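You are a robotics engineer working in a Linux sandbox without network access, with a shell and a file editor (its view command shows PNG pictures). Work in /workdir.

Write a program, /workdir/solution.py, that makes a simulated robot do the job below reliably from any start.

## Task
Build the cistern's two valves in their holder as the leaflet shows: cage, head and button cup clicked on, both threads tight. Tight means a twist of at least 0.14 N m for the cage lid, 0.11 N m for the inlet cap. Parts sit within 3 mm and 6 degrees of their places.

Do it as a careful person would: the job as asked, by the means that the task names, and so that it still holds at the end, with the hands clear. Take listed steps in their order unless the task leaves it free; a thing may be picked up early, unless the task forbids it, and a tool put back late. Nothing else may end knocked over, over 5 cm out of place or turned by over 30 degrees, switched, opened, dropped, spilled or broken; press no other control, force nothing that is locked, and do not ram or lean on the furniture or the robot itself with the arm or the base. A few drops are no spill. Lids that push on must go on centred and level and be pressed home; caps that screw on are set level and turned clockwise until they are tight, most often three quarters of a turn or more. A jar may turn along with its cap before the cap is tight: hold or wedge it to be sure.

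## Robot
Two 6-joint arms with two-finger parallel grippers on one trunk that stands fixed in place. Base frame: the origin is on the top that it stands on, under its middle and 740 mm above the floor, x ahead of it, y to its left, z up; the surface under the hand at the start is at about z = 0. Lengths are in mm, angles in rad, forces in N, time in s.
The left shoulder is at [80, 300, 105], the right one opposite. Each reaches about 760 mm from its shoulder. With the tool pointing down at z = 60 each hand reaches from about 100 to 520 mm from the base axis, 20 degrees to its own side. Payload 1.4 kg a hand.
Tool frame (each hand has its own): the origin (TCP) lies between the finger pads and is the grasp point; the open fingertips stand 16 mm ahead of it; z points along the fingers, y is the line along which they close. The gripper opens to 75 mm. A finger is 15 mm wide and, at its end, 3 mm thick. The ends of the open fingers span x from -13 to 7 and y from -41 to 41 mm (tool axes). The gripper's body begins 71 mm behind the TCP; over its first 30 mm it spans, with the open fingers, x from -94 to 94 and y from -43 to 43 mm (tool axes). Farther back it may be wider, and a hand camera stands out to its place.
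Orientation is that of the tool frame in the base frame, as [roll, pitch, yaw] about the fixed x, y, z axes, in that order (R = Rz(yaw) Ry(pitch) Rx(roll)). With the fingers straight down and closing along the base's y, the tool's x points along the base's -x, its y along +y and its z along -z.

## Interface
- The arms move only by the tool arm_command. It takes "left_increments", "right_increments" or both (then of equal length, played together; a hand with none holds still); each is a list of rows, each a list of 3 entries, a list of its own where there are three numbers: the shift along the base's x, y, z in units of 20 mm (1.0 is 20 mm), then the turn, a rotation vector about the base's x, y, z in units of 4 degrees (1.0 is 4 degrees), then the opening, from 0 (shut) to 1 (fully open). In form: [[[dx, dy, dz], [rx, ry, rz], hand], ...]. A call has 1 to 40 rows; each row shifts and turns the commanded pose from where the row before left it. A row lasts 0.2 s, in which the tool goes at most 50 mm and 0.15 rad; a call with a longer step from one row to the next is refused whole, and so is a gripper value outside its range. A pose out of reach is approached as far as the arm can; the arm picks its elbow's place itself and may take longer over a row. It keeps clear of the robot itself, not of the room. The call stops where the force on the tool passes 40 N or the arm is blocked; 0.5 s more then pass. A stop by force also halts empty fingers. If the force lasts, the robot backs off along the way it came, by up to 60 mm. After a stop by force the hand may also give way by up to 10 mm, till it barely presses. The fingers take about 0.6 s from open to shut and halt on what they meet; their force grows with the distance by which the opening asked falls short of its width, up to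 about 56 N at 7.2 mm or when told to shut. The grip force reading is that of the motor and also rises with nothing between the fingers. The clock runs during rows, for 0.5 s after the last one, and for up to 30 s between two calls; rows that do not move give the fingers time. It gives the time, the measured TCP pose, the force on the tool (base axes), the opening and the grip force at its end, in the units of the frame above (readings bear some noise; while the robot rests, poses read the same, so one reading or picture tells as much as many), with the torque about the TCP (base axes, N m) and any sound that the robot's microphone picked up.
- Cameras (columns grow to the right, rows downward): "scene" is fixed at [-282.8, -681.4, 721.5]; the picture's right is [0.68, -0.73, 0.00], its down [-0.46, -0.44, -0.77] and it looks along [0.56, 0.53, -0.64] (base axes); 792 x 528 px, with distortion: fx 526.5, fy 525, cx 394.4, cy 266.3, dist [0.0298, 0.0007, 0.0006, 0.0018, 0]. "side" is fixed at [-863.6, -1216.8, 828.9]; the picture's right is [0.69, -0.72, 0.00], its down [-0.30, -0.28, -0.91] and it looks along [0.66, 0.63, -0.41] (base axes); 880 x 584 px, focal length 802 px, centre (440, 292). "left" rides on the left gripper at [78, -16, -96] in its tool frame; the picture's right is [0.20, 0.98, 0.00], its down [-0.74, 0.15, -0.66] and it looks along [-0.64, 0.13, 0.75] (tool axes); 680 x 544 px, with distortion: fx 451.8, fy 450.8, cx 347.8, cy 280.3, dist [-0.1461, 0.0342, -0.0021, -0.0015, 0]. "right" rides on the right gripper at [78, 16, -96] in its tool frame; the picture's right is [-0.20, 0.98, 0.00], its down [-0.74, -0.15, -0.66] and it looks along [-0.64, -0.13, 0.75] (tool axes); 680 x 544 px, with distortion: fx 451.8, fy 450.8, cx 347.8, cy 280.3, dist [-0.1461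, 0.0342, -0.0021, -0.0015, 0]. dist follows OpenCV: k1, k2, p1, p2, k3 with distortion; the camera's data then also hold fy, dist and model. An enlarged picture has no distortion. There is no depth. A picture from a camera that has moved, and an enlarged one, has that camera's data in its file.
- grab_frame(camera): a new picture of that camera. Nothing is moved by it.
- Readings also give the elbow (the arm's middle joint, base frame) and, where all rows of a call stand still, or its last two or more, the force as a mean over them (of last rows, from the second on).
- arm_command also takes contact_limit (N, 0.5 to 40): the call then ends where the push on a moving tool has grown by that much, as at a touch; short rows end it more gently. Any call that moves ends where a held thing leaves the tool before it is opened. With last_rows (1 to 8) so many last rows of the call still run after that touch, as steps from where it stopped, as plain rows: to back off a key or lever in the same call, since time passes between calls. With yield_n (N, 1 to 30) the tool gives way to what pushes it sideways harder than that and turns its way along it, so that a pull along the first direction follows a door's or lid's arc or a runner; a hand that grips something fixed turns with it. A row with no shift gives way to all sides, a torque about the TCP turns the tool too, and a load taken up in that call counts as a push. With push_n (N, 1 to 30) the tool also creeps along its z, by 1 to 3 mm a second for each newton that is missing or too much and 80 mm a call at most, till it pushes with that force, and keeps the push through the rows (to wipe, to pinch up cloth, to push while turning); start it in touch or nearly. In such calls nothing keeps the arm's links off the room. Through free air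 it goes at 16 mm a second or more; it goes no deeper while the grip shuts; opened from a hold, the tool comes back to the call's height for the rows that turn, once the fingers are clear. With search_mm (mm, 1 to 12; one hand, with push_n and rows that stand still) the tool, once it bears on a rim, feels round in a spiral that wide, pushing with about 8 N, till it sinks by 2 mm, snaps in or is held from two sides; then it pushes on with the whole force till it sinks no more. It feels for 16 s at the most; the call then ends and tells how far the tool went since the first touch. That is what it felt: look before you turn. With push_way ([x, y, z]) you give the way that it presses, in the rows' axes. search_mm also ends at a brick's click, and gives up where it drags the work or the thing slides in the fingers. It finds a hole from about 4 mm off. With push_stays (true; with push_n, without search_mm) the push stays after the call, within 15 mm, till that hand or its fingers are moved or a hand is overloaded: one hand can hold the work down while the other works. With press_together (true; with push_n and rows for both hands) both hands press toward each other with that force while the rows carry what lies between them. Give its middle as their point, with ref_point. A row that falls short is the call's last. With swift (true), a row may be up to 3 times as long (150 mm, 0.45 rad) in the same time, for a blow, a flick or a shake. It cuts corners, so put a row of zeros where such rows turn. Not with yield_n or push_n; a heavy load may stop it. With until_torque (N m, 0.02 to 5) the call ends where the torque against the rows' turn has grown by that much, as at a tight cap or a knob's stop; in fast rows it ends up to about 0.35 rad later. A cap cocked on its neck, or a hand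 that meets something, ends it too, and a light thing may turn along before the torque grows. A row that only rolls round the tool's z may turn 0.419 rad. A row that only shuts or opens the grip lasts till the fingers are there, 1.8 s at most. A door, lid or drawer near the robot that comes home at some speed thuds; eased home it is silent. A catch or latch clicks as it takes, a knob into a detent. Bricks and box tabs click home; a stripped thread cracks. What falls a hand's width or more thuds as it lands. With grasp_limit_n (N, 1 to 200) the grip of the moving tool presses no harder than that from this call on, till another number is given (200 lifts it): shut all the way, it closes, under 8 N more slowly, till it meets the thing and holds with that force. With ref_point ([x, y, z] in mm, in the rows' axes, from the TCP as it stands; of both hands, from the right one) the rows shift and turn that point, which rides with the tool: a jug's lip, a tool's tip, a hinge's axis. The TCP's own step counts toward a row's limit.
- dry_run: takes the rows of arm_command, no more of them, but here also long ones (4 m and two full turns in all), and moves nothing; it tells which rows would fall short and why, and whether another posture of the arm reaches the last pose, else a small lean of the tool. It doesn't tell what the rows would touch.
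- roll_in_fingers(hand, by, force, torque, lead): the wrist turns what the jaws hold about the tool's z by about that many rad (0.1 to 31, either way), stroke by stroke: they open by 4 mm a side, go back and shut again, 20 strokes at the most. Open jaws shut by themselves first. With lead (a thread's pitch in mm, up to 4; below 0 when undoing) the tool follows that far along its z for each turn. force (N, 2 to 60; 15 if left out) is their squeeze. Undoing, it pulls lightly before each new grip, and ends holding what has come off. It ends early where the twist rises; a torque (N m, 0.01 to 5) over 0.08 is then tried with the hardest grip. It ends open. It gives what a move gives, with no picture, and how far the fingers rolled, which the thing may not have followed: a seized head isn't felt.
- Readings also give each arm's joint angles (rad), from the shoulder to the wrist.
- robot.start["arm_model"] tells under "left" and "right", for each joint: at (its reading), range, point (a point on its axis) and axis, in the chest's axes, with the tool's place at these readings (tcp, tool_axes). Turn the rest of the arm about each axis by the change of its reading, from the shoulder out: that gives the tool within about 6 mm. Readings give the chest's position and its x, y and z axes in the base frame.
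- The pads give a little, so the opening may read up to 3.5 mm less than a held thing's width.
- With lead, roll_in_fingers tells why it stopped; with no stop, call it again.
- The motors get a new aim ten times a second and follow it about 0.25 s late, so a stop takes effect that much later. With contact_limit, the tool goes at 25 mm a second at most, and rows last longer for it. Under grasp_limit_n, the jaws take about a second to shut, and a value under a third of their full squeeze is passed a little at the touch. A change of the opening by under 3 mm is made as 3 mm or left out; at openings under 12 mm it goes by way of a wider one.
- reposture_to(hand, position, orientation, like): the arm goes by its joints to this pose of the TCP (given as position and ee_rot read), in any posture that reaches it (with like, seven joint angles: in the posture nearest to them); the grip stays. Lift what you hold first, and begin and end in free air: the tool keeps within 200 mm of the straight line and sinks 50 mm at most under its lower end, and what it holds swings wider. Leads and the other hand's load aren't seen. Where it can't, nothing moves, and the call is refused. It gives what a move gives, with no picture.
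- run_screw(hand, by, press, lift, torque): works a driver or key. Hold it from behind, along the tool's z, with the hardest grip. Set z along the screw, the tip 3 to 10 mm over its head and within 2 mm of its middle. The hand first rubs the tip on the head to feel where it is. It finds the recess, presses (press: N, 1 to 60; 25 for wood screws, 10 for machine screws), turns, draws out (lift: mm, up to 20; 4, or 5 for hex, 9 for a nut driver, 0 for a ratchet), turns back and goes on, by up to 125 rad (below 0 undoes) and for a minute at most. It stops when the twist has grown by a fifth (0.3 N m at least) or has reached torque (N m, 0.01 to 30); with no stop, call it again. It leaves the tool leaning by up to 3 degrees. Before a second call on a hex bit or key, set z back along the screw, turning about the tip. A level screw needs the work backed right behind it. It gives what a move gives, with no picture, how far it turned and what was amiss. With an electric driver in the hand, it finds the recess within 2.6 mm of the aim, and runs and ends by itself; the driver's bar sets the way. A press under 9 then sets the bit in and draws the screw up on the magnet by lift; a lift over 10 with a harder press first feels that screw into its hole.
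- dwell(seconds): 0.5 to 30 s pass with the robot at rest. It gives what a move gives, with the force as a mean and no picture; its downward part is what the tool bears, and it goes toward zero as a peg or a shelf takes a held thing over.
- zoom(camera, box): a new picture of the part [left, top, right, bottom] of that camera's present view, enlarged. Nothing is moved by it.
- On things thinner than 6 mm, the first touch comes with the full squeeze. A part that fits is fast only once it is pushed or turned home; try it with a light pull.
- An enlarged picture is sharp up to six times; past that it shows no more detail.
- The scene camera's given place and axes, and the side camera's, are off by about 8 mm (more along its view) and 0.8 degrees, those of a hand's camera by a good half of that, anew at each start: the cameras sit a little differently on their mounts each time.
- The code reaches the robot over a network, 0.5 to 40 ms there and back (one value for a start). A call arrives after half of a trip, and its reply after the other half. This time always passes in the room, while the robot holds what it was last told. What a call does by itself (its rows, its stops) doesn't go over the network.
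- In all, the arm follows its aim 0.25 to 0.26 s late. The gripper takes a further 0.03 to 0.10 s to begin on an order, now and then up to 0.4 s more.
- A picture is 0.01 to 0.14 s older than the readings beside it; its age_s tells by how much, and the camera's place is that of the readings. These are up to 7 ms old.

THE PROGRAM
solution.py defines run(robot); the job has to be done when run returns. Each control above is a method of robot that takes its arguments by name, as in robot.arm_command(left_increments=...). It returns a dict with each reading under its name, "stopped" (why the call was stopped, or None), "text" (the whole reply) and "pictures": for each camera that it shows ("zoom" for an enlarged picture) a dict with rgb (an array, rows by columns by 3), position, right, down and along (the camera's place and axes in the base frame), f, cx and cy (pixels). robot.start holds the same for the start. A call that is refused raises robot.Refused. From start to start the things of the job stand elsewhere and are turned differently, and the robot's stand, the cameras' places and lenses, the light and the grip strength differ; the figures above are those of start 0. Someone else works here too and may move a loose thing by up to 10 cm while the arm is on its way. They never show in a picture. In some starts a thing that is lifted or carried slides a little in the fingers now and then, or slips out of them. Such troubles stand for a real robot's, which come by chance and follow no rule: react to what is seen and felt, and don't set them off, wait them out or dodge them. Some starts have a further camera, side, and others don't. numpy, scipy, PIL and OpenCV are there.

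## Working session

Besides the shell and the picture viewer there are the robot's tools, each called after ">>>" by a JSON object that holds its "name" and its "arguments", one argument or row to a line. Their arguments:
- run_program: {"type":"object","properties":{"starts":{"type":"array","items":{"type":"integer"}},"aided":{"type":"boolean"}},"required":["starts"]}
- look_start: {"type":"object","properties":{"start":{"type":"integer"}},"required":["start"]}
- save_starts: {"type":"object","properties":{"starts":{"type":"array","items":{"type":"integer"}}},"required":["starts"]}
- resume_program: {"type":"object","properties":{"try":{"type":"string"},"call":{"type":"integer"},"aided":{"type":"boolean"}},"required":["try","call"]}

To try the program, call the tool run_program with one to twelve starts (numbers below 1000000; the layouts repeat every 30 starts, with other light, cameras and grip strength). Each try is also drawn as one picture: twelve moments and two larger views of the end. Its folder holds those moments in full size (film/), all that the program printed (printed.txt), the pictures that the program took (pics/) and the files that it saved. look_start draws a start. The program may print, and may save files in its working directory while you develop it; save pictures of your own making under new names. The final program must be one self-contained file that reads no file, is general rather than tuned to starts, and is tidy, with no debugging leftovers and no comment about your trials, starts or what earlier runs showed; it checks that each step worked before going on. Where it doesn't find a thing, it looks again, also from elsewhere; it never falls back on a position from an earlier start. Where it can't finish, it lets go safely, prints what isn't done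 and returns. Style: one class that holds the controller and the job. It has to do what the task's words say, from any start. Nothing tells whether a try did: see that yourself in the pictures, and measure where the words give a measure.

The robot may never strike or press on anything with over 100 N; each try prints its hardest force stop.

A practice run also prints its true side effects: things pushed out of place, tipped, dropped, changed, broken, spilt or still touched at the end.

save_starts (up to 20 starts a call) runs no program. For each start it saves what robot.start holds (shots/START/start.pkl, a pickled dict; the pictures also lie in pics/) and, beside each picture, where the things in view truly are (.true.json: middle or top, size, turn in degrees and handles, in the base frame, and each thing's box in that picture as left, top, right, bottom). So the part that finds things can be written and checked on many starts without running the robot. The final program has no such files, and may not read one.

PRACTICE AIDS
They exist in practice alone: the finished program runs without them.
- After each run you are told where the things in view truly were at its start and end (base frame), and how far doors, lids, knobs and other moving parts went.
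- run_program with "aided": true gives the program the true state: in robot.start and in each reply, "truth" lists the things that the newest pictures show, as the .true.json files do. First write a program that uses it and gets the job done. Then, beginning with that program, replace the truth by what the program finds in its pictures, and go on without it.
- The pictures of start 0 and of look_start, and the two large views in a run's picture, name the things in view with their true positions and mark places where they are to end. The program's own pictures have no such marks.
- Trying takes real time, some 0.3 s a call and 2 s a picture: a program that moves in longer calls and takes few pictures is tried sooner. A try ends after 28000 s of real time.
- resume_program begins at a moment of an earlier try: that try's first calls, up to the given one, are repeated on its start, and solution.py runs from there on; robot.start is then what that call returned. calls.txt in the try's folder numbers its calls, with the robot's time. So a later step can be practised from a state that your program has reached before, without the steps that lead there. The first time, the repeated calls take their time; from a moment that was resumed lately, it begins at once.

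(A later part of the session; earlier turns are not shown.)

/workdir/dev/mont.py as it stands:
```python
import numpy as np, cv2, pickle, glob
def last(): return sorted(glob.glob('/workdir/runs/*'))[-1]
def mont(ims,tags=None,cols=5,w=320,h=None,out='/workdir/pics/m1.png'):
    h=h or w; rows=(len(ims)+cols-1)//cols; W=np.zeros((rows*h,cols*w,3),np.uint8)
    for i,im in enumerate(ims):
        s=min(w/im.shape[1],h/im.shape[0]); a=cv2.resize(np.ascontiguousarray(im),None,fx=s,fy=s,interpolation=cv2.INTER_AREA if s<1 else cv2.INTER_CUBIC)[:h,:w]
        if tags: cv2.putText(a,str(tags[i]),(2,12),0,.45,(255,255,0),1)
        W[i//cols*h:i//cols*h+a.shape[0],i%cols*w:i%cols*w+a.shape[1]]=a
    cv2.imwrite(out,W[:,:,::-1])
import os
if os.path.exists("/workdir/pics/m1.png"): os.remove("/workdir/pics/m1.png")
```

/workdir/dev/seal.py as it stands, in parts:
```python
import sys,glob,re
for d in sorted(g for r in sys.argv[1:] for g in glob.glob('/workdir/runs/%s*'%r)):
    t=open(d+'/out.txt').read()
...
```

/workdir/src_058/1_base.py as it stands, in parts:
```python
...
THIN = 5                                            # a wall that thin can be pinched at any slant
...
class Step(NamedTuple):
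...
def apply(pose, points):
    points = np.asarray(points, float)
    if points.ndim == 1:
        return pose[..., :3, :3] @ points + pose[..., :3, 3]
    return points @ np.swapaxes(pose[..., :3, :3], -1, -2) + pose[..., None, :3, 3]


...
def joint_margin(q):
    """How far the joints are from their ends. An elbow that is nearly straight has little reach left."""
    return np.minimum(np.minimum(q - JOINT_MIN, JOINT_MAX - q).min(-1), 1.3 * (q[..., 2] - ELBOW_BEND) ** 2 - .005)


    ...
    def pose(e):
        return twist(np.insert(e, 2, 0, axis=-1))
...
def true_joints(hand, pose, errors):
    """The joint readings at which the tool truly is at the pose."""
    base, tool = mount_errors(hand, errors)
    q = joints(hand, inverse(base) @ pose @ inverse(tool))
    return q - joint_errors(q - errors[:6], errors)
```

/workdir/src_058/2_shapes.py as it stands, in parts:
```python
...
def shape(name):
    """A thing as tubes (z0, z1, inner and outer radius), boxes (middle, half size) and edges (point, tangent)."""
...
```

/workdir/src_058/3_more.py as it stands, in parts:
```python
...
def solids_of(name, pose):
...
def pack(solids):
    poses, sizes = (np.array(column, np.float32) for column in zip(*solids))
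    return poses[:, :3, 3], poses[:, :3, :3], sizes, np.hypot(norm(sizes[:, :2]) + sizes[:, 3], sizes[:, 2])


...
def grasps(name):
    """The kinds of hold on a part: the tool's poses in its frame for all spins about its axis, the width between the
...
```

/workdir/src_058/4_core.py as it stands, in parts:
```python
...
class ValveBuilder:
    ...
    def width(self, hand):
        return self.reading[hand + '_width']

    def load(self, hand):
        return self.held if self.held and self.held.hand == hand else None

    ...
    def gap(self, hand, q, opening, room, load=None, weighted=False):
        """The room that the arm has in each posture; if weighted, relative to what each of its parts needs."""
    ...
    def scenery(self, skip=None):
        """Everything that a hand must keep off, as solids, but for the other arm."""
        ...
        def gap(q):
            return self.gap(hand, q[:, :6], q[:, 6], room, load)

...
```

View /workdir/pics/m1.png

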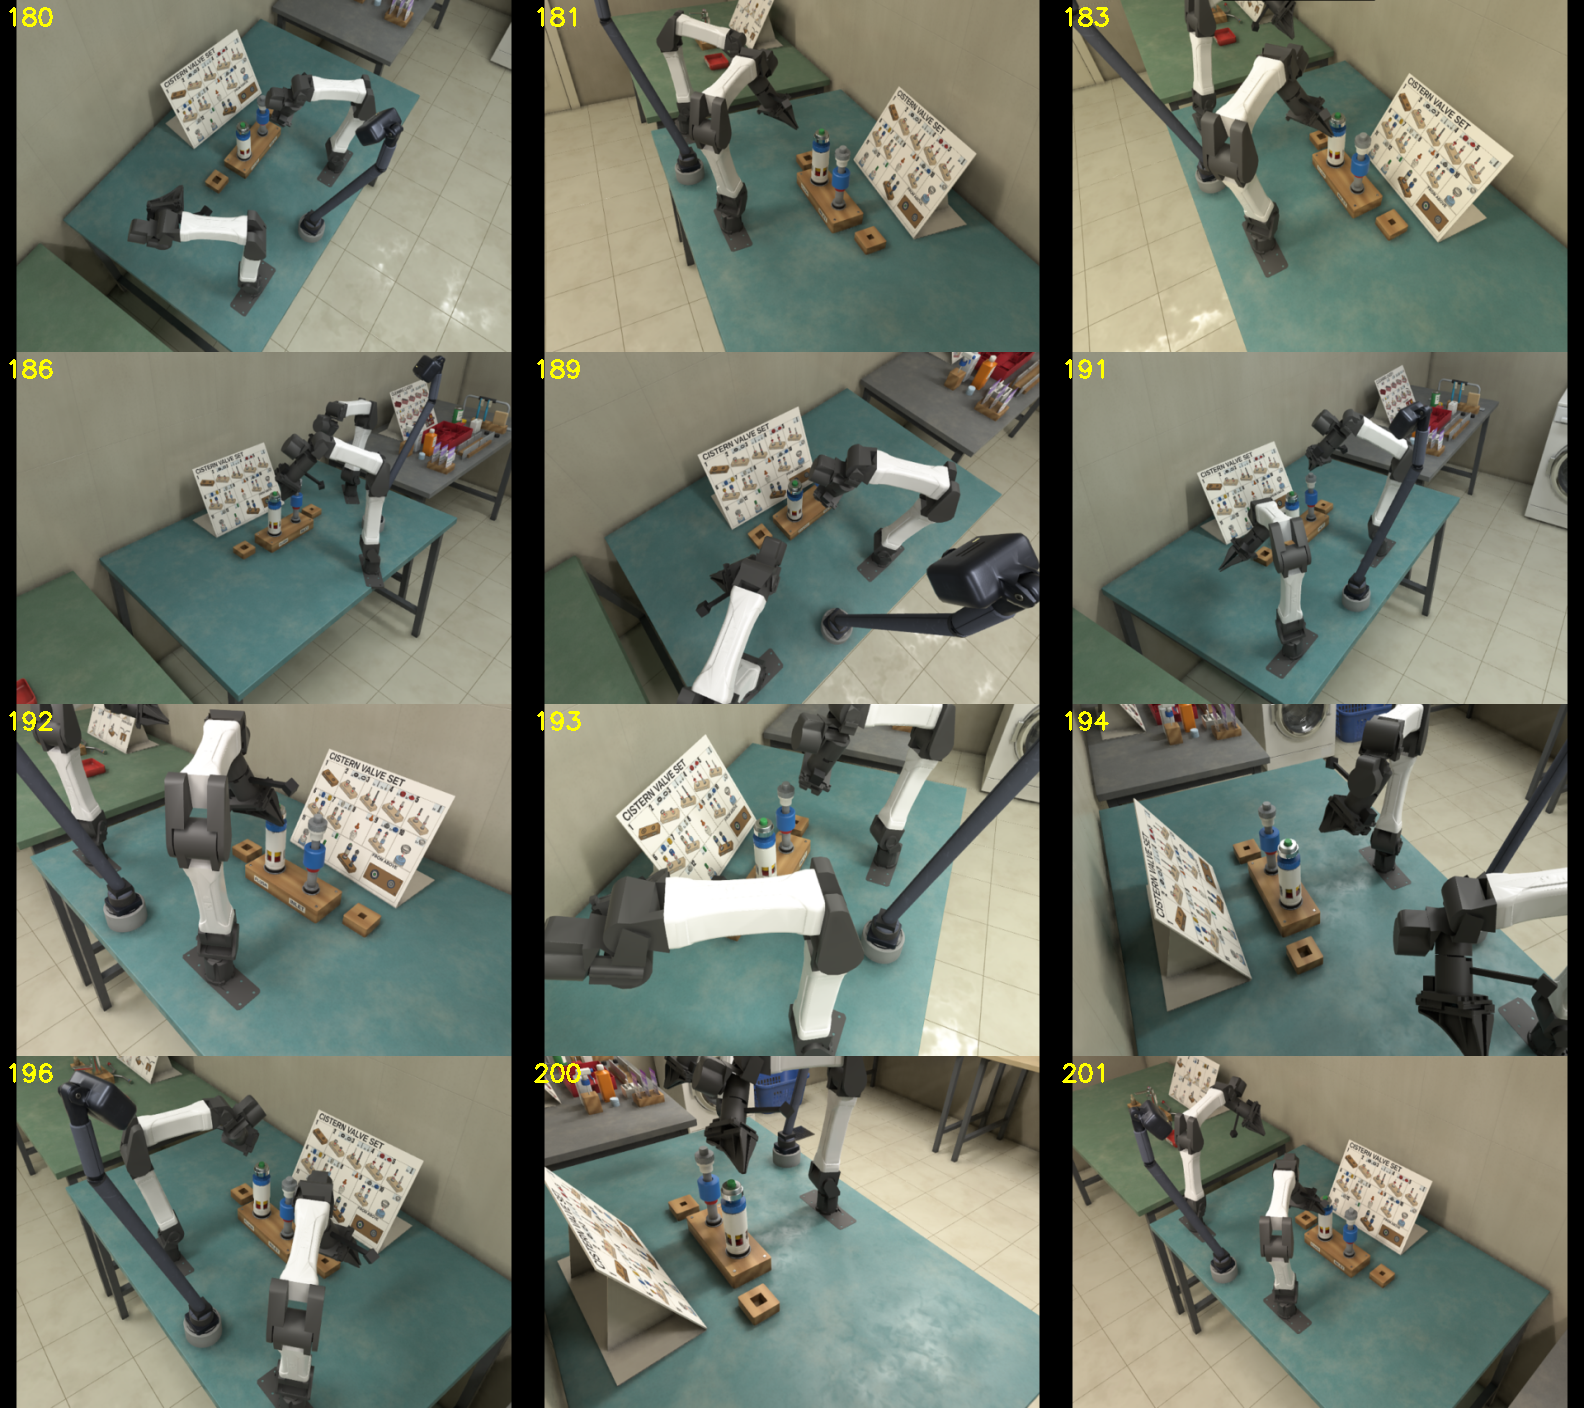

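```bash
cd /workdir; head -5 runs/058_start192/calls.txt; awk '{print $4,$5,$6,$7,$8}' runs/058_start192/calls.txt | sort | uniq -c | sort -rn | head; cat runs/058_start192/printed.txt; cat dev/feed.py; cat dev/t79.py; sed -n 1,196p src/3_more.py
```

```text
1 0.7 s grab_frame
2 3.0 s arm_command
3 3.0 s grab_frame
4 7.3 s arm_command
5 10.8 s arm_command
    613 arm_command    
    170 grab_frame    
     64 zoom    
     13 dry_run    
      1 reposture_to    
      1 dwell    
small gasket: no hand can take it
small gasket: no hand can take it
valve seat: there is no free path
valve cage: stopped in row 4 (right hand): the held thing left the tool; the commanded pose is now the measured one
inlet cap: there is no free place to look from
inlet cap: there is no free place to look from
inlet cap: there is no free place to look from
from replay import *
class Feed:
    class Refused(Exception): pass
    def __init__(s,run):
        s.dir=rundir(run); n=int(s.dir.split('start')[-1])
        s.start=dict(pickle.load(open('/workdir/shots/%d/start.pkl'%(n%30),'rb')))
        s.start['pictures']={h:pic(f'{s.dir}/pics/000_{h}.png') for h in HANDS}
        s.files=sorted([f for f in glob.glob(s.dir+'/pics/*.png') if '/000_' not in f],key=lambda f:int(f.split('/')[-1].split('_')[0]))
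        for h in HANDS: s.start.update(s.rd(h,s.start['pictures'][h]))
    def rd(s,h,p,w=75):
        m=M[h]; cam=shift(p['position']); u,_,v=np.linalg.svd(np.c_[p['right'],p['down'],p['along']]); cam[:3,:3]=u@v
        t=cam@m; return {h+'_position':t[:3,3],h+'_ee_rot':Rotation.from_matrix(t[:3,:3]).as_euler('xyz'),h+'_width':w}
    def grab_frame(s,camera):
        p=pic(s.cur); return dict(s.rd(camera,p,s.w),pictures={camera:p},text='',stopped=None)
    def dry_run(s,**k): return dict(text='',stopped=None)
def mounts():
    st=pickle.load(open('/workdir/shots/0/start.pkl','rb')); out={}
    for h in HANDS:
        p=st['pictures'][h]; cam=shift(p['position']); u,_,v=np.linalg.svd(np.c_[p['right'],p['down'],p['along']]); cam[:3,:3]=u@v
        out[h]=inverse(cam)@twist([*Rotation.from_euler('xyz',st[h+'_ee_rot']).as_rotvec(),*st[h+'_position']])
    return out
M=mounts()
def truth(run):
    n=int(rundir(run).split('start')[-1])%30
    return json.load(open(glob.glob('/workdir/shots/%d/pics/*scene.true.json'%n)[0]))
def feed(run,count=99,each=None):
    R=Feed(run); b=ValveBuilder(R)
    for i,f in enumerate(R.files[:count]):
        h=f.split('_')[-1][:-4]
        if h=='zoom': break
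        R.cur,R.w=f,75 if i<2 else 4
        v=b.observe(h)
        if i>1 and not b.leaflet:
            bare=(cv2.blur(colour_map(v,'table')*(abs(v.light)<.7),(5,5))>.7)&~v.fingers
            b.glimpses.append(SimpleNamespace(shot=v.shot,f=v.f,centre=v.centre,bare=bare))
            if 'holder' in b.known: b.find_leaflet()
        if each: each(b,v,i,f)
    return b
def rep(b): return '; '.join('%s %d %.2f %s'%(n.split()[-1],t.hits,t.quality,apply(t.pose,shape(n).middle).round().astype(int)) for n,t in b.known.items())
from replay import *
def state(run,n):
    d=rundir(run); ns=sorted(int(f.split('/')[-1][:-4]) for f in glob.glob(d+'/st/*.pkl')); n=min(k for k in ns if k>=n)
    b=ValveBuilder.__new__(ValveBuilder); b.__dict__.update(pickle.load(open(d+'/st/%d.pkl'%n,'rb'))); b.too_near_itself=lambda *a:False
    return b
def why(b,name,pose=None):
    pose=b.known[name].pose if pose is None else pose; kinds=grasps(name)
    for h in HANDS:
        c,o=b.taking(h,name,pose); l,d=b.placing(h,name,None,kinds.tools,kinds.width)
        print('  ',h,'take',np.isfinite(c).sum(),'%.1f'%c.min(),'place',np.isfinite(l).sum(),'%.1f'%l.min(),end='')
    print(' rests',len(b.free_rests(name,pose)),'ghosts',list(b.last_seen),'leaflet',b.leaflet and b.leaflet.place[:2,3])
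if __name__=='__main__':
    b=state(sys.argv[1],int(sys.argv[2])); name=sys.argv[3]
    pose=(b.known.get(name) or b.last_seen[name]).pose; print(pose.round(2)); why(b,name,pose)
    print('; '.join('%s %s'%(n.split()[-1],apply(t.pose,shape(n).middle).round().astype(int)) for n,t in b.known.items()))
def quality(fit):
    """How well a fit matches, from 0 to 1."""
    colour = fit.filled * (1 - .6 * fit.spilled)
    return (.6 * fit.rim + .4 * fit.creases) * min(1, .4 + colour) * min(1, 1.3 - .1 * fit.strain)


def best_fit(fit_from, view, pose, across, along=()):
    """The fit from a pose or, unless that is sure, the best from starts beside it: by so many mm across the view and
    along the thing's axis."""
    fit = fit_from(pose)
    if quality(fit) < SURE if fit else len(along):
        moves = [side * r * way for r in across for way in view.pose[:3, :2].T for side in (-1, 1)]
        moves += [r * pose[:3, 2] for r in along]
        fit = max(filter(None, [fit, *(fit_from(shift(move) @ pose) for move in moves)]), key=quality, default=None)
    return fit


def best_spin(fit_from, fit):
    """The best fit of a part with a square peg, from starts that are turned about its axis."""
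    turned = [fit_from(fit.pose @ turn('z', angle)) for angle in np.radians([0, 22, 45, -22])]
    return max(filter(None, [fit, *turned]), key=lambda f: f.rim + f.creases)


def coverage(cameras, points):
    """How well each pose of a hand's camera shows each point on the table, past the shut fingers."""
    x, y, z = np.moveaxis(apply(np.float32(inverse(cameras)), points).astype(np.float32), -1, 0)
    far = np.sqrt(x * x + y * y + z * z)
    within = (abs(x) < .65 * z) & (y > -.52 * z) & (y < .3 * z) & (abs(x) > (y + .25 * z) * .6)
    return within * np.clip((540 - far) / 160, 0, 1) * np.clip(cameras[:, 2, 3:] / far * 5 - 2, 0, 1)


# ---------------------------------------------------------------- room to move

@lru_cache(None)
def hand_spheres(hand):
    """Spheres that cover a shut gripper: middle (tool frame), radius, how many times the fingertips' room they need,
    and their share of the opening."""
    spheres = [(-82, side * 14, -56, 13, 3, side / 2) for side in (-1, 1)]
    for z in (13, 8.5, 3, -4, -12, -22, -34, -47):
        front, back, inner, outer = (np.interp(-z, -FINGER[:, 0], FINGER[:, k]) for k in range(1, 5))
        radius = (outer - inner) / 2
        spheres += [(x, side * (inner + radius), z, radius + .2, 1 - min(z, 0) / 25, side / 2) for side in (-1, 1)
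                    for x in np.linspace(back + radius, front - radius, int((front - back) / (2 * radius + 2.5)) + 2)]
    spheres += [(x, y, -79, 20, 3, 0) for x in (-80, -57, -34, -12) for y in (-30, -10, 10, 30)]
    side = 16 if hand == 'right' else -16
    spheres += [(x, side, -112 + (x + 15) / 6, 12, 3, 0) for x in (10, 30, 50)] + [(80, side, -99, 20, 3, 0)]
    return np.array(spheres + [(-TCP_OFFSET, 0, z, 33, 4, 0) for z in (-105, -135)])


# The same for the frames at the shoulder, the elbow and the wrist's first joint.
ARM_SPHERES = [np.array([(0, 0, z, 45, 5, 0) for z in (130, 175, 220, 264)]),
               np.array([(-58 * (1 - u), 0, 14 + 238 * u, 42, 5, 0) for u in np.linspace(0, 1, 7)]),
               np.array([(0, 0, 35, 42, 5, 0), (0, 0, WRIST, 42, 5, 0), (-52, 0, WRIST, 38, 5, 0)])]


@lru_cache(None)
def drums(name):
    """A round part as a few full cylinders: bottom, top and radius."""
    rows = [[0, PEG_LENGTH, PEGS[name] * 1.41]] if name in PEGS else []
    for bottom, top, _, radius in shape(name).tubes:
        if rows and abs(radius - rows[-1][2]) < 2.5:
            rows[-1][1:] = top, max(radius, rows[-1][2])
        else:
            rows.append([bottom, top, radius])
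    return rows


@lru_cache(None)
def part_spheres(name):
    spheres = []
    for bottom, top, radius in drums(name):
        size = min(radius, max((top - bottom) / 2, 7), 14)
        ring = circle(radius - size, 0)[:, :2] if radius > size + 2 else np.zeros((1, 2))
        levels = np.linspace(bottom + size, top - size, int((top - bottom) / size)) if top - bottom > 2.2 * size else [
            (bottom + top) / 2]
        spheres += [(*p, z, size * 1.15, 1, 0) for p in ring[::len(ring) // 8 + 1] for z in levels]
    return np.array(spheres)


def solid(pose, half_x, half_y, bottom, top, radius=0):
    """A box along the pose's z axis, grown sideways by a radius; with no width it is a cylinder."""
    return pose @ shift(0, 0, (bottom + top) / 2), (half_x, half_y, (top - bottom) / 2, radius)


def solids_of(name, pose):
    if name not in PARTS:
        return [solid(pose @ shift(x, y, 0), half_x, half_y, z - half_z, z + half_z)
                for x, y, z, half_x, half_y, half_z in shape(name).boxes]
    hollow = shape(name).height if name in GASKETS else 25 * (name == 'valve cage')     # fingers fit in that far
    middle, width = wall_at(name, 4)
    ring = [solid(pose @ shift(p[:3]), 0, 0, 0, hollow, width / 2) for p in circle(middle, 0)[::5]] if hollow else []
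    return ring + [solid(pose, 0, 0, max(bottom, hollow), top, radius)
                   for bottom, top, radius in drums(name) if top > hollow]


# The arms' feet and the pole between them.
STAND = [solid(shift(-5, 0, 0), 0, 0, 0, 110, 55), solid(shift(-5, 0, 60) @ turn('y', -.32), 0, 0, 0, 600, 42),
         solid(shift(-100, 0, 0), 0, 0, 560, 760, 110), solid(shift(-400, 0, 0), 150, 1200, 0, 900),
         *[solid(shift(base), *size) for base in ARM_BASE.values() for size in ((0, 0, 0, 150, 48), (36, 102, 0, 5))]]


def pack(solids):
    poses, sizes = (np.array(column, np.float32) for column in zip(*solids))
    return poses[:, :3, 3], poses[:, :3, :3], sizes, np.hypot(norm(sizes[:, :2]) + sizes[:, 3], sizes[:, 2])


def sphere_gaps(centres, radii, room, horizon=35, table=True):
    """For each sphere, its distance from the table or the nearest of the packed solids, up to the horizon."""
    middles, axes, sizes, reach = room
    flat, radii = centres.reshape(-1, 3).astype(np.float32), np.broadcast_to(radii, centres.shape[:-1]).ravel()
    squared = (flat ** 2).sum(1)[:, None] - 2 * flat @ middles.T + (middles ** 2).sum(1)
    i, j = np.nonzero(squared < (reach + np.float32(radii + horizon)[:, None]) ** 2)
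    x, y, z = (abs(np.einsum('nk,nkl->nl', flat[i] - middles[j], axes[j])) - sizes[j, :3]).T

    def combined(a, b):
        return np.hypot(np.maximum(a, 0), np.maximum(b, 0)) + np.minimum(np.maximum(a, b), 0)

    distance = flat[:, 2] + (0 if table else 1000)
    np.minimum.at(distance, i, combined(combined(x, y) - sizes[j, 3], z))
    return np.minimum(distance - radii, horizon).reshape(centres.shape[:-1])


def travel_distance(a, b):
    """About how far, in mm, the hand's farthest corner goes between two postures (joints, and perhaps opening)."""
    return norm((a - b) * (450, 450, 400, 270, 200, 130, .5)[:np.shape(a)[-1]])


def find_path(gap, start, goal, margin, rng):
    """Postures from start to goal whose straight links keep the margin, or less near cramped ends; None if none is
    found. Two trees grow towards each other, and the path is then shortened."""
    ends = gap(np.array([start, goal])) - 1

    def reach(a, b):
        qs = np.linspace(a, b, int(travel_distance(a, b) / 12) + 2)
        near = [end + .12 * travel_distance(qs, q) for end, q in zip(ends, (start, goal))]
        blocked = np.flatnonzero(gap(qs) < np.minimum(np.minimum(*near), margin))
        return (qs[max(blocked[0] - 2, 0)], False) if len(blocked) else (b, True)

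    def grow(tree, target):
        branch = min(tree, key=lambda path: travel_distance(path[-1], target))
        tip, arrived = reach(branch[-1], target)
        if arrived or travel_distance(tip, branch[-1]) > 15:
            tree.append(branch + [tip])
        return tree[-1], arrived

    if reach(start, goal)[1]:
        return [start, goal]
    trees = [[start]], [[goal]]
    for i in range(300):
        target = start + rng.uniform() * (goal - start)
        target[:6] = np.clip(rng.normal(target[:6], min(.25 + i / 100, .9)), JOINT_MIN + .08, JOINT_MAX - .08)
        own, _ = grow(trees[i % 2], target)
        other, met = grow(trees[1 - i % 2], own[-1])
        if met:
            path = (own + other[-2::-1])[::-1 if i % 2 else 1]
            break
    else:
        return None
    for _ in range(12):
        i, j = sorted(rng.choice(len(path) - 1, 2, replace=False))
        a, b = (path[k] + rng.uniform() * (path[k + 1] - path[k]) for k in (i, j))
        if reach(a, b)[1]:
            path[i + 1:j + 1] = [a, b]
    short = [0]
    while short[-1] < len(path) - 1:
        short.append(next(k for k in range(len(path) - 1, short[-1], -1)
                          if k == short[-1] + 1 or reach(path[short[-1]], path[k])[1]))
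    return [path[k] for k in short]


# ---------------------------------------------------------------- ways to hold a part

SPINS = np.radians(np.arange(0, 360, 15))
LIFT, ABOVE = 45, 25        # a part is lifted this far, and carried to this far above where it meets its place
RELEASE = 11                # the fingers open by this much to let go


def clockwise_room(free):
    """For each spin, how many steps of SPINS it can be turned clockwise through free ones (8 at most)."""
    return np.cumprod([np.roll(free, k, -1) for k in range(1, 9)], 0).sum(0)


def wall_at(name, height):
    """The mean radius and the thickness of a part's wall at that height."""
    return next(((inner + outer) / 2, outer - inner) for _, top, inner, outer in shape(name).tubes if height < top)


def pad_point(name):
    """Where a part's axis passes between the fingers: low parts are taken with the very tips."""
    if name in GASKETS:
        return np.array((2.5, 0, 12.3))
    tall = shape(name).height > 35.5 and name != 'inlet head'
    return np.array((-1, 0, 7) if name in PEGS else (-2, 0, 4) if tall else (1, 0, 10))


@lru_cache(None)
```

```bash
cd /workdir; for s in 192 201 194; do echo == $s; grep -n -B14 -A3 dwell runs/058_start$s/calls.txt | awk '{printf "%s:%s:%s ", $1,$2,substr($4,1,4)}'; echo; done; ls runs/058_start192/pics | grep png | tr '\n' ' ' | cut -c1-2500; cat runs/058_start192/pics/$(ls runs/058_start192/pics | grep json | sed -n 20p)
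```

```text
== 192
440-440:526.1:arm_ 441-441:527.0:arm_ 442-442:527.1:grab 443-443:532.3:arm_ 444-444:532.3:grab 445-445:534.2:arm_ 446-446:535.1:arm_ 447-447:535.2:grab 448-448:536.1:arm_ 449-449:536.9:arm_ 450-450:537.6:arm_ 451-451:539.1:arm_ 452-452:542.1:arm_ 453-453:542.8:repo 454:454:544.3:dwel 455-455:551.8:arm_ 456-456:551.8:grab 457-457:553.9:arm_ 
== 201
164-164:281.1:grab 165-165:284.4:arm_ 166-166:285.3:arm_ 167-167:285.3:grab 168-168:287.9:arm_ 169-169:287.9:grab 170-170:289.8:arm_ 171-171:289.8:grab 172-172:291.1:arm_ 173-173:292.6:arm_ 174-174:293.9:arm_ 175-175:293.9:grab 176-176:301.9:arm_ 177-177:302.6:repo 178:178:304.1:dwel 179-179:308.1:arm_ 180-180:308.1:grab 181-181:309.1:dry_ --:: 547-547:739.9:zoom 548-548:740.1:grab 549-549:745.5:arm_ 550-550:746.4:arm_ 551-551:746.4:grab 552-552:751.0:arm_ 553-553:751.0:grab 554-554:752.9:arm_ 555-555:752.9:grab 556-556:753.8:arm_ 557-557:754.5:arm_ 558-558:756.0:arm_ 559-559:758.0:arm_ 560-560:758.7:repo 561:561:760.2:dwel 562-562:762.0:arm_ 563-563:762.0:grab 564-564:768.1:arm_ 
== 194
84-84:129.7:grab 85-85:134.8:arm_ 86-86:134.8:grab 87-87:136.5:arm_ 88-88:136.5:grab 89-89:137.3:arm_ 90-90:139.2:arm_ 91-91:140.6:arm_ 92-92:140.6:grab 93-93:144.5:arm_ 94-94:145.4:arm_ 95-95:145.4:grab 96-96:149.8:arm_ 97-97:150.6:repo 98:98:152.1:dwel 99-99:156.5:arm_ 100-100:156.5:grab 101-101:163.7:arm_ 
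000_left.png 000_right.png 000_scene.png 000_side.png 001_left.png 003_right.png 007_left.png 010_left.png 013_right.png 015_right.png 018_left.png 021_left.png 024_right.png 026_left.png 029_right.png 031_left.png 035_left.png 038_right.png 040_right.png 045_right.png 047_right.png 048_zoom.png 054_right.png 055_zoom.png 063_zoom.png 064_right.png 067_right.png 069_right.png 073_right.png 075_right.png 080_right.png 083_right.png 084_zoom.png 087_right.png 088_zoom.png 096_zoom.png 097_right.png 100_left.png 102_left.png 105_right.png 107_left.png 109_right.png 112_right.png 114_right.png 118_left.png 120_right.png 122_right.png 127_right.png 130_right.png 131_zoom.png 138_right.png 139_zoom.png 147_right.png 148_zoom.png 153_right.png 154_zoom.png 172_zoom.png 173_right.png 176_left.png 180_right.png 183_right.png 187_right.png 190_right.png 191_zoom.png 198_right.png 199_zoom.png 201_right.png 202_zoom.png 205_right.png 206_zoom.png 220_zoom.png 221_right.png 226_left.png 228_right.png 230_right.png 235_right.png 237_right.png 238_zoom.png 241_right.png 242_zoom.png 255_zoom.png 256_right.png 259_left.png 261_right.png 264_right.png 269_right.png 271_right.png 272_zoom.png 274_right.png 275_zoom.png 278_right.png 279_zoom.png 284_zoom.png 285_right.png 287_right.png 290_right.png 304_zoom.png 305_right.png 307_right.png 309_right.png 328_zoom.png 329_right.png 331_right.png 333_right.png 339_right.png 341_right.png 342_zoom.png 345_right.png 346_zoom.png 360_zoom.png 361_right.png 365_left.png 367_right.png 369_right.png 374_right.png 376_right.png 377_zoom.png 380_right.png 381_zoom.png 395_zoom.png 396_right.png 400_left.png 402_right.png 404_right.png 410_right.png 412_right.png 413_zoom.png 416_right.png 417_zoom.png 419_right.png 420_zoom.png 422_right.png 423_zoom.png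 438_zoom.png 439_right.png 444_left.png 446_right.png 448_right.png 452_right.png 454_right.png 455_zoom.png 458_right.png 459_zoom.png 464_right.png 465_zoom.png 480_zoom.png 481_right.png 484_left.png 487_right.png 490_right.png 499_left.png 504_right.png 506_left.png 508_left.png 513_left.png 515_left.png 525_left.png 529_left.png 531_right.png 533_right.png 539_right.png 541_right.png 542_zoom.png 547_right.png 548_zoom.png 570_zoom.png 571_right.png 574_left.png 576_right.png 578_right.png 583_right.png 585_right.png 586_zoom.png 588_right.png 589_zoom.png 591_right.png 592_zoom.png 600_zoom.png 601_right.png 609_left.png 611_right.png 613_right.png 618_right.png 621_right.png 6
{"position": [145.9, -48.4, 122.1], "right": [0.1873, 0.9728, 0.1366], "down": [0.367, -0.1983, 0.9089], "along": [0.9112, -0.1201, -0.3941], "f": 451.8, "cx": 347.8, "cy": 280.3, "fy": 450.8, "dist": [-0.1461, 0.0342, -0.0021, -0.0015, 0], "model": "radial", "age_s": 0.138}
```

```bash
cd /workdir; ls runs/058_start201/pics | grep png | sed -n '150,185p' | tr '\n' ' '; awk '$4=="grab_frame"||$4=="zoom"{n++; if($1>540&&$1<575)print $1,$4,n}' runs/058_start201/calls.txt | tr '\n' ';'; awk '$4=="grab_frame"||$4=="zoom"{n++; if($1>436&&$1<470)print $1,$4,n}' runs/058_start192/calls.txt | tr '\n' ';'
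cat > dev/pc.py <<'EOF'
"pc.py RUN a b : montage of the pictures of calls a..b of a final-build run"
import sys,glob,cv2,numpy as np
d=sorted(glob.glob('/workdir/runs/%s*'%sys.argv[1]))[0]; a,b=map(int,sys.argv[2:4])
fs=sorted([f for f in glob.glob(d+'/pics/*.png') if '/000_' not in f],key=lambda f:int(f.split('/')[-1].split('_')[0]))
calls=[int(l.split()[0]) for l in open(d+'/calls.txt') if l.split()[3] in('grab_frame','zoom')]
ims=[]
for c,f in zip(calls,fs):
    if a<=c<=b:
        im=cv2.resize(cv2.imread(f),(510,408),interpolation=cv2.INTER_AREA); cv2.putText(im,'%d %s'%(c,f.split('/')[-1][:-4]),(5,22),0,.7,(0,255,255),2); ims.append(im)
ims=ims[:12]
while len(ims)%3: ims.append(0*ims[0])
cv2.imwrite(sys.argv[4] if len(sys.argv)>4 else '/workdir/pics/m1.png',np.vstack([np.hstack(ims[i:i+3]) for i in range(0,len(ims),3)]))
EOF
python dev/pc.py 058_start192 442 466 /workdir/pics/m1.png; python dev/pc.py 058_start201 550 572 /workdir/pics/m2.png
```

```text
395_zoom.png 399_zoom.png 400_right.png 403_right.png 407_right.png 421_zoom.png 422_right.png 424_right.png 426_right.png 446_zoom.png 447_right.png 450_left.png 452_right.png 454_right.png 459_right.png 462_right.png 463_zoom.png 469_right.png 470_zoom.png 483_zoom.png 484_right.png 489_left.png 491_right.png 493_right.png 499_right.png 501_right.png 502_zoom.png 504_right.png 505_zoom.png 517_zoom.png 518_right.png 521_left.png 523_right.png 526_right.png 532_right.png 534_right.png 547 zoom 187;548 grab_frame 188;551 grab_frame 189;553 grab_frame 190;555 grab_frame 191;563 grab_frame 192;566 grab_frame 193;568 grab_frame 194;570 grab_frame 195;438 zoom 142;439 grab_frame 143;442 grab_frame 144;444 grab_frame 145;447 grab_frame 146;456 grab_frame 147;460 grab_frame 148;462 grab_frame 149;464 grab_frame 150;469 grab_frame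 151;
```

View /workdir/pics/m1.png

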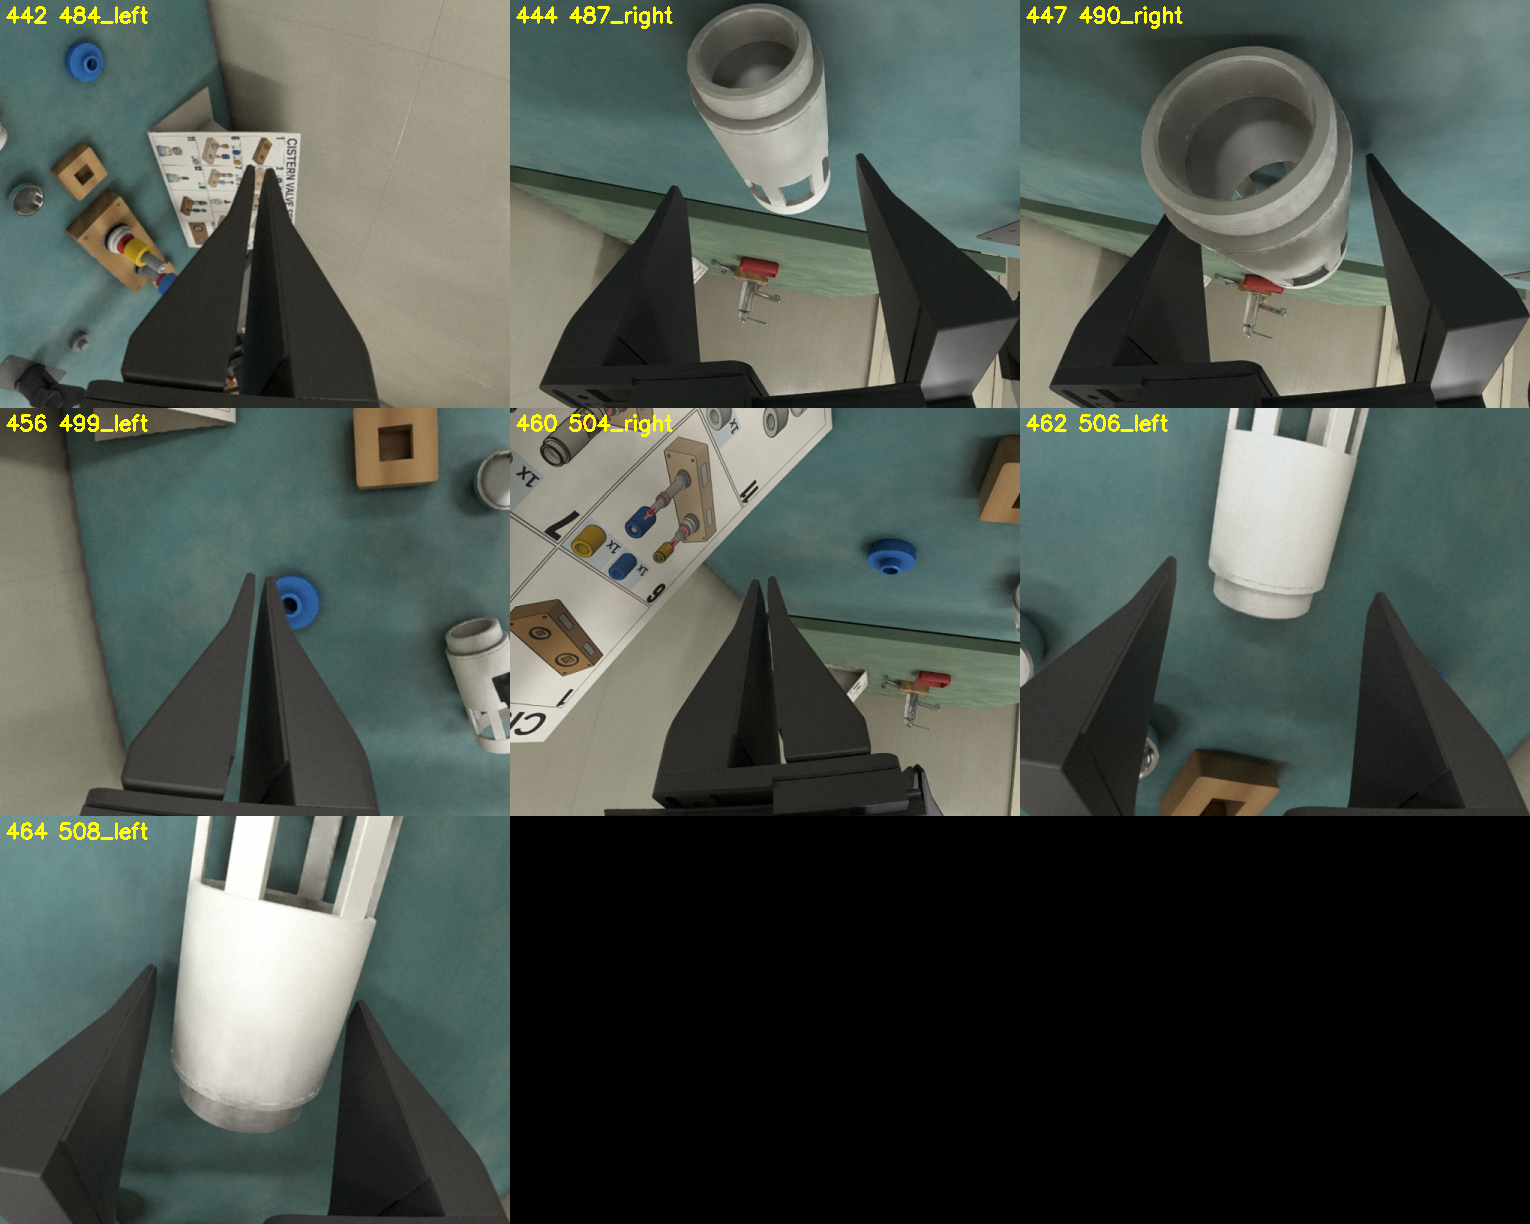

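View /workdir/pics/m2.png

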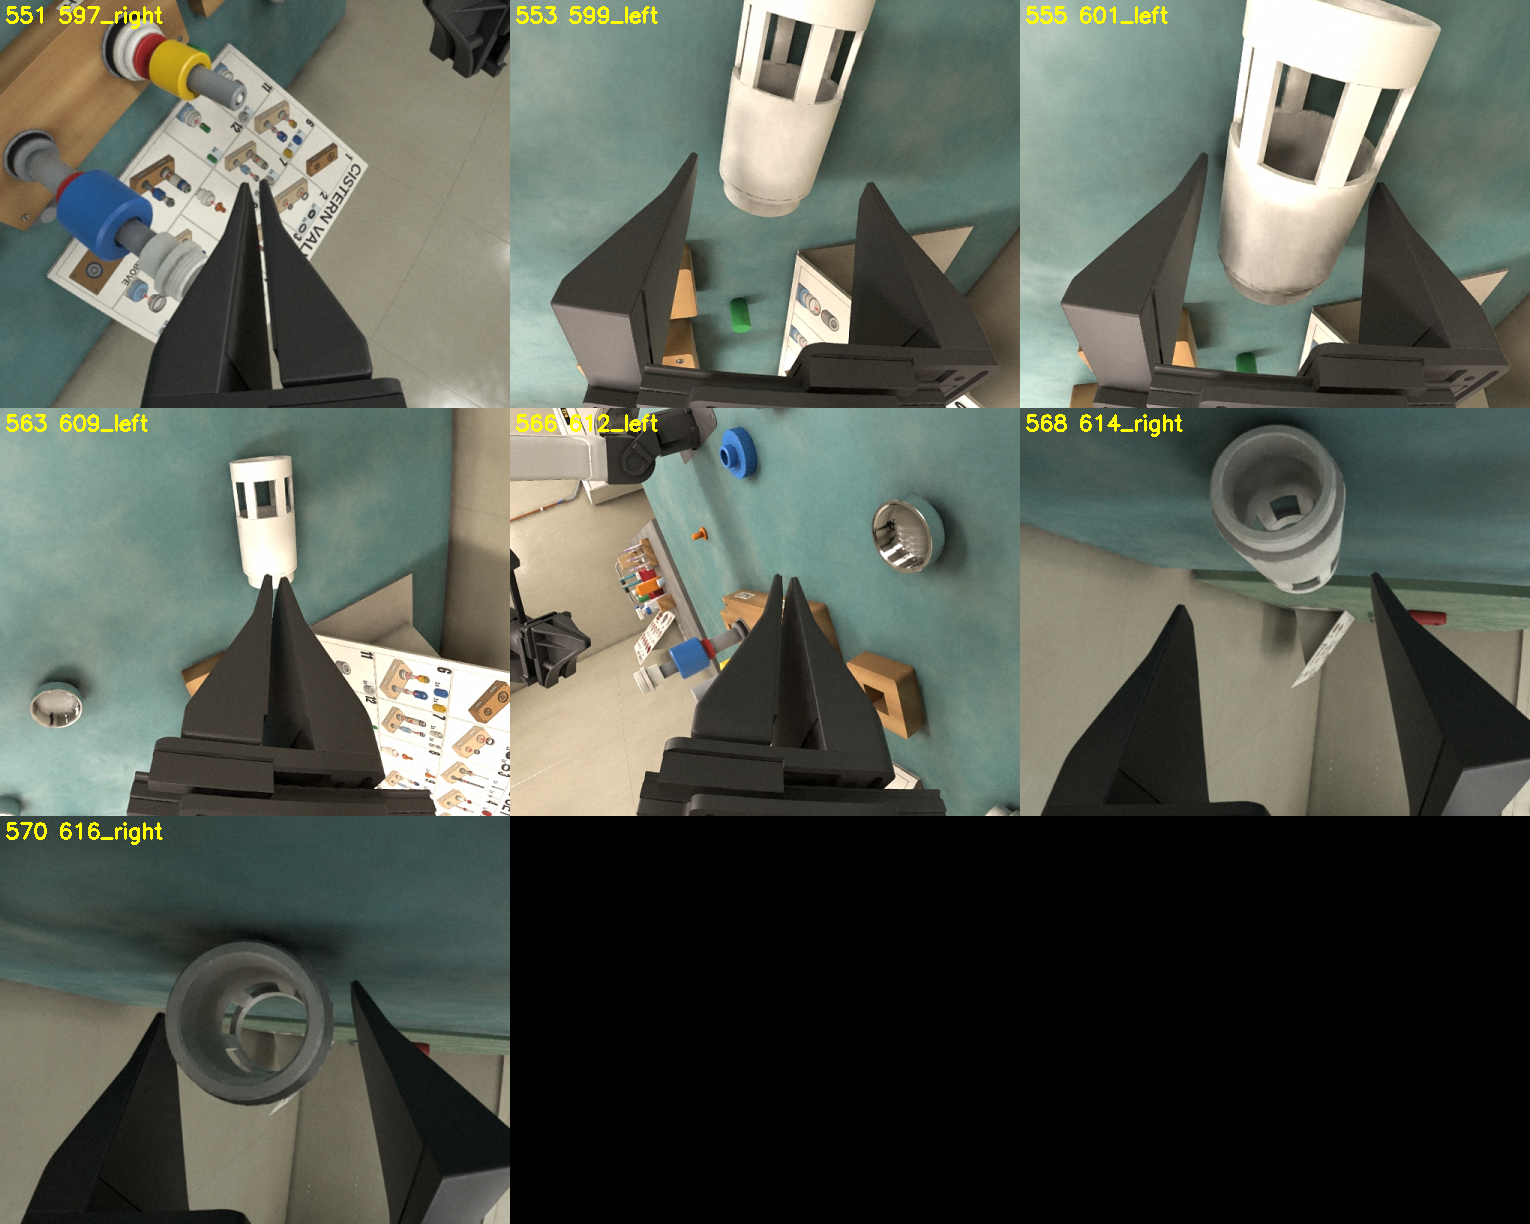

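```bash
cd /workdir/dev; export OMP_NUM_THREADS=1; cat replay.py; ls ../runs | tr '\n' ' ' | cut -c1-3000; echo; grep -E "plan valve cage|SETBACK|CHECKPOINT" ../runs/057_start126/out.txt | cut -c1-200 | head -40; df -h /workdir | tail -1
```

```text
import json, glob, pickle, re, time, sys, os
from sol import *
import sol
from mont import mont
np.set_printoptions(precision=2,suppress=True,linewidth=200)
def pic(f):
    p=json.load(open(f[:-3]+'json')); p['rgb']=cv2.imread(f)[:,:,::-1].copy(); return p
def rundir(run): return min(glob.glob(f'/workdir/runs/{run}*'),key=len)
class Replay:
    def __init__(s,run):
        s.dir=rundir(run); s.log=pickle.load(open(s.dir+'/log.pkl','rb'))
        s.start={**s.log[0]['r'],'pictures':{h:pic(f'{s.dir}/pics/000_{h}.png') for h in HANDS if os.path.exists(f'{s.dir}/pics/000_{h}.png')}}
        s.shots=[l for l in s.log if l['control'] in('grab_frame','zoom')]; s.byn={l['n']:l for l in s.log}
        fs=sorted([f for f in glob.glob(s.dir+'/pics/*.png') if '/000_' not in f],key=lambda f:int(f.split('/')[-1].split('_')[0]))
        for l,f in zip(s.shots[::-1],fs[::-1]): l['file']=f
    def reply(s,l):
        k='zoom' if l['control']=='zoom' else l['args']['camera']
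        return {**l['r'],'pictures':{k:pic(l['file'])}}
    def grab_frame(s,camera,box=None): return s.reply(s.cur)
    zoom=grab_frame
def show(v,name,f,size=300,scale=None):
    c=f.uv.mean(0); half=max(np.ptp(f.uv,axis=0).max()*.62,25); k=size/2/half
    M=np.float32([[k,0,size/2-k*c[0]],[0,k,size/2-k*c[1]]]); im=np.uint8(np.clip(cv2.warpAffine(v.image,M,(size,size),flags=cv2.INTER_CUBIC),0,255))
    for x,y in (f.uv-c)*k+size/2: cv2.circle(im,(int(x*16),int(y*16)),12,(255,0,255),-1,cv2.LINE_AA,4)
    cv2.putText(im,'%s q%.2f r%.2f c%.2f'%(name.split()[-1],quality(f),f.rim,f.creases),(2,size-22),0,.45,(255,255,0)); cv2.putText(im,'f%.2f s%.2f fr%.2f sh%.2f st%.1f'%(f.filled,f.spilled,f.free,f.share,f.strain),(2,size-6),0,.45,(255,255,0))
    return im
def load(run,tag):
    b=ValveBuilder.__new__(ValveBuilder); b.__dict__.update(pickle.load(open(rundir(run)+f'/ck_{tag}.pkl','rb'))); b.robot=Replay(run); return b
def view_of(b,n):
    l=b.robot.cur=b.robot.byn[n]; h=l['args']['camera']; b.reading.update(l['r']); b.watching[h]=None; b.play={k:np.zeros(6) for k in HANDS}
    if l['control']=='zoom': b.zoom_box=lambda *a:None
    return b.take_view(h,None if l['control']=='grab_frame' else 0)
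def at(run,n,R=None):
    "the state just before picture call n, and that view"
    b=ValveBuilder.__new__(ValveBuilder); b.__dict__.update(pickle.load(open(rundir(run)+f'/st/{n-1}.pkl','rb'))); b.robot=R or Replay(run); b.glimpses=[]
    if not hasattr(b,'tables'): b.tables={h:[np.array(TABLE_HUE)] for h in HANDS}
    l=b.robot.cur=b.robot.byn[n]; b.zoom_box=lambda *a:None
    return b,b.take_view(l['args']['camera'],None if l['control']=='grab_frame' else 0)
003_start1 004_start1 005_start1 006_start1 007_start1 008_start0 008_start2 008_start20 008_start21 008_start5 008_start6 009_start20 010_start0 011_start0 012_start0 013_start0 014_start0 015_start0 016_start0 017_start0 018_start0 019_start0 019_start1 020_start0 020_start1 021_start0 021_start1 021_start3 021_start4 022_start0 022_start1 022_start3 022_start4 023_start1 024_start1 025_start1 026_start1 027_start1 028_start1 029_start1 030_start1 031_start1 032_start1 033_start1 034_start1 035_start1 036_start1 037_start1 038_start1 039_start1 040_start1 041_start0 041_start2 041_start3 041_start4 041_start5 041_start7 042_start4 043_start2 044_start0 044_start3 044_start4 044_start5 044_start7 044_start8 045_start0 045_start4 045_start5 045_start7 046_start0 046_start2 046_start3 046_start4 046_start5 046_start7 047_start0 048_start20 048_start21 048_start22 048_start23 048_start25 048_start5 048_start6 048_start9 049_start1 049_start10 049_start11 049_start12 049_start13 049_start14 049_start15 049_start16 049_start17 049_start18 049_start6 049_start8 050_start10 050_start14 050_start15 050_start17 050_start18 050_start22 050_start23 050_start5 050_start6 051_start11 051_start14 051_start15 051_start17 051_start18 051_start19 051_start24 051_start26 051_start27 051_start28 051_start29 051_start6 052_start60 052_start61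 052_start62 052_start63 052_start64 052_start65 052_start66 052_start67 052_start68 052_start69 052_start70 052_start78 053_start12 053_start13 053_start16 053_start20 053_start61 053_start62 053_start63 053_start64 053_start65 053_start66 053_start67 053_start68 054_start102 054_start103 054_start106 054_start110 054_start111 054_start112 054_start113 054_start115 054_start91 054_start93 054_start96 054_start99 055_start120 055_start122 055_start124 055_start125 055_start127 055_start128 055_start130 055_start131 055_start134 055_start135 055_start137 055_start138 056_start102 056_start120 056_start134 057_start126 057_start139 057_start144 057_start146 057_start147 057_start148 057_start149 057_start154 057_start160 057_start161 057_start164 057_start168 058_start180 058_start181 058_start183 058_start186 058_start189 058_start191 058_start192 058_start193 058_start194 058_start196 058_start200 058_start201 

26 CHECKPOINT survey t57 c11
52 CHECKPOINT large gasket t89 c14
84 CHECKPOINT small gasket t126 c19
84 SETBACK inlet riser no hand can take it
147 CHECKPOINT inlet riser t206 c28
190 CHECKPOINT valve seat t247 c32
222 CHECKPOINT height ring t282 c34
230 SETBACK flush seal the arm cannot get there
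314 CHECKPOINT flush seal t395 c48
358 CHECKPOINT lift tube t433 c52
392 CHECKPOINT inlet float t467 c55
429 CHECKPOINT flush float t504 c59
466 CHECKPOINT inlet head t557 c63
466 plan valve cage cost 23.6 left h10 t-180 open 28 rest (array([448., 402.]), array([ 0.7, -0.7,  0. ]))
487 plan valve cage cost 3.1 left h72 t90 open 75 rest None
492 SETBACK valve cage it is no longer where it was
492 plan valve cage cost 4.0 left h72 t90 open 75 rest None
542 CHECKPOINT valve cage t647 c75
573 CHECKPOINT inlet diaphragm t682 c79
598 CHECKPOINT thread inlet cap t715 c82
670 CHECKPOINT inlet cap t826 c85
695 CHECKPOINT thread cage lid t858 c88
771 CHECKPOINT cage lid t971 c90
813 CHECKPOINT button cup t1015 c98
846 CHECKPOINT full flush ring t1054 c104
880 CHECKPOINT half flush stud t1087 c109
/dev/vda        252G   24G   58G  30% /
```

```bash
cd /workdir/dev; export OMP_NUM_THREADS=1; cat > t83.py <<'EOF'
from t79 import *
b=load('057_start126','inlet_head'); b.too_near_itself=lambda *a:False
name='valve cage'; pose=b.known[name].pose; print(pose.round(2), apply(pose,shape(name).middle), b.known['holder'].pose[:3,3])
kinds=grasps(name); h='left'
room=pack(b.scenery(name)+solids_of(name,pose)); tools=pose@kinds.tools
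q=true_joints(h,tools,b.errors[h]); m=joint_margin(q)
level=(abs(tools[...,2,1])<.55)|(kinds.width<THIN)
for i,j in zip(*np.nonzero((m>-.03)&level)):
    g=b.gap(h,q[i,j][None],np.array([kinds.width[i,0]+13]),room,weighted=True)[0]
    t=kinds.tools[i,0]
    if g>-1: print(i,j,'w%.0f'%kinds.width[i,0],'tilt %.0f'%np.degrees(np.arctan2(-t[2,0],-t[2,2])),'m %.2f gap %.1f'%(m[i,j],g),q[i,j],tools[i,j,:3,3])
print(b.errors[h])
EOF
python t83.py; python pc.py 058_start186 0 0 2>/dev/null; awk '$4=="dry_run"{printf "%s:%s ",$1,$2}' ../runs/058_start186/calls.txt
```

```text
[[ -0.     0.47   0.88 780.12]
 [ -0.01   0.88  -0.47 286.71]
 [ -1.    -0.01   0.    28.37]
 [  0.     0.     0.     1.  ]] [832.98 258.32  28.38] [408.62  62.04  -0.19]
66 17 w4 tilt -150 m 0.30 gap -0.8 [ 0.05  1.21  1.11 -0.57  0.03 -1.76] [783.08 288.98  54.46]
66 18 w4 tilt -150 m 0.52 gap -0.5 [ 0.03  1.24  1.14 -0.77 -0.   -1.54] [779.83 282.92  54.45]
71 6 w4 tilt 165 m 0.46 gap -0.8 [-0.04  1.23  1.17 -0.79  0.19  1.6 ] [780.33 287.91  54.41]
72 18 w4 tilt -180 m 0.01 gap -0.2 [ 0.16  1.62  0.35 -0.36  0.65 -1.54] [779.29 285.18  54.44]
72 19 w4 tilt -180 m 0.13 gap 1.0 [ 0.15  1.49  0.56 -0.45  0.64 -1.28] [776.13 279.28  53.1 ]
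72 20 w4 tilt -180 m 0.27 gap 1.0 [ 0.14  1.41  0.7  -0.51  0.63 -1.01] [773.24 273.9   50.07]
[ 0.01  0.01  0.   -0.05  0.01 -0.05  0.01 -0.02 -2.    0.36  0.84  0.    0.    1.51  1.1   0.54  0.    0.    0.    0.01]
50:69.0 83:104.8 104:133.3 105:133.4 365:400.6 552:594.5 665:766.8 666:766.8 744:860.9 1042:1267.6 
```

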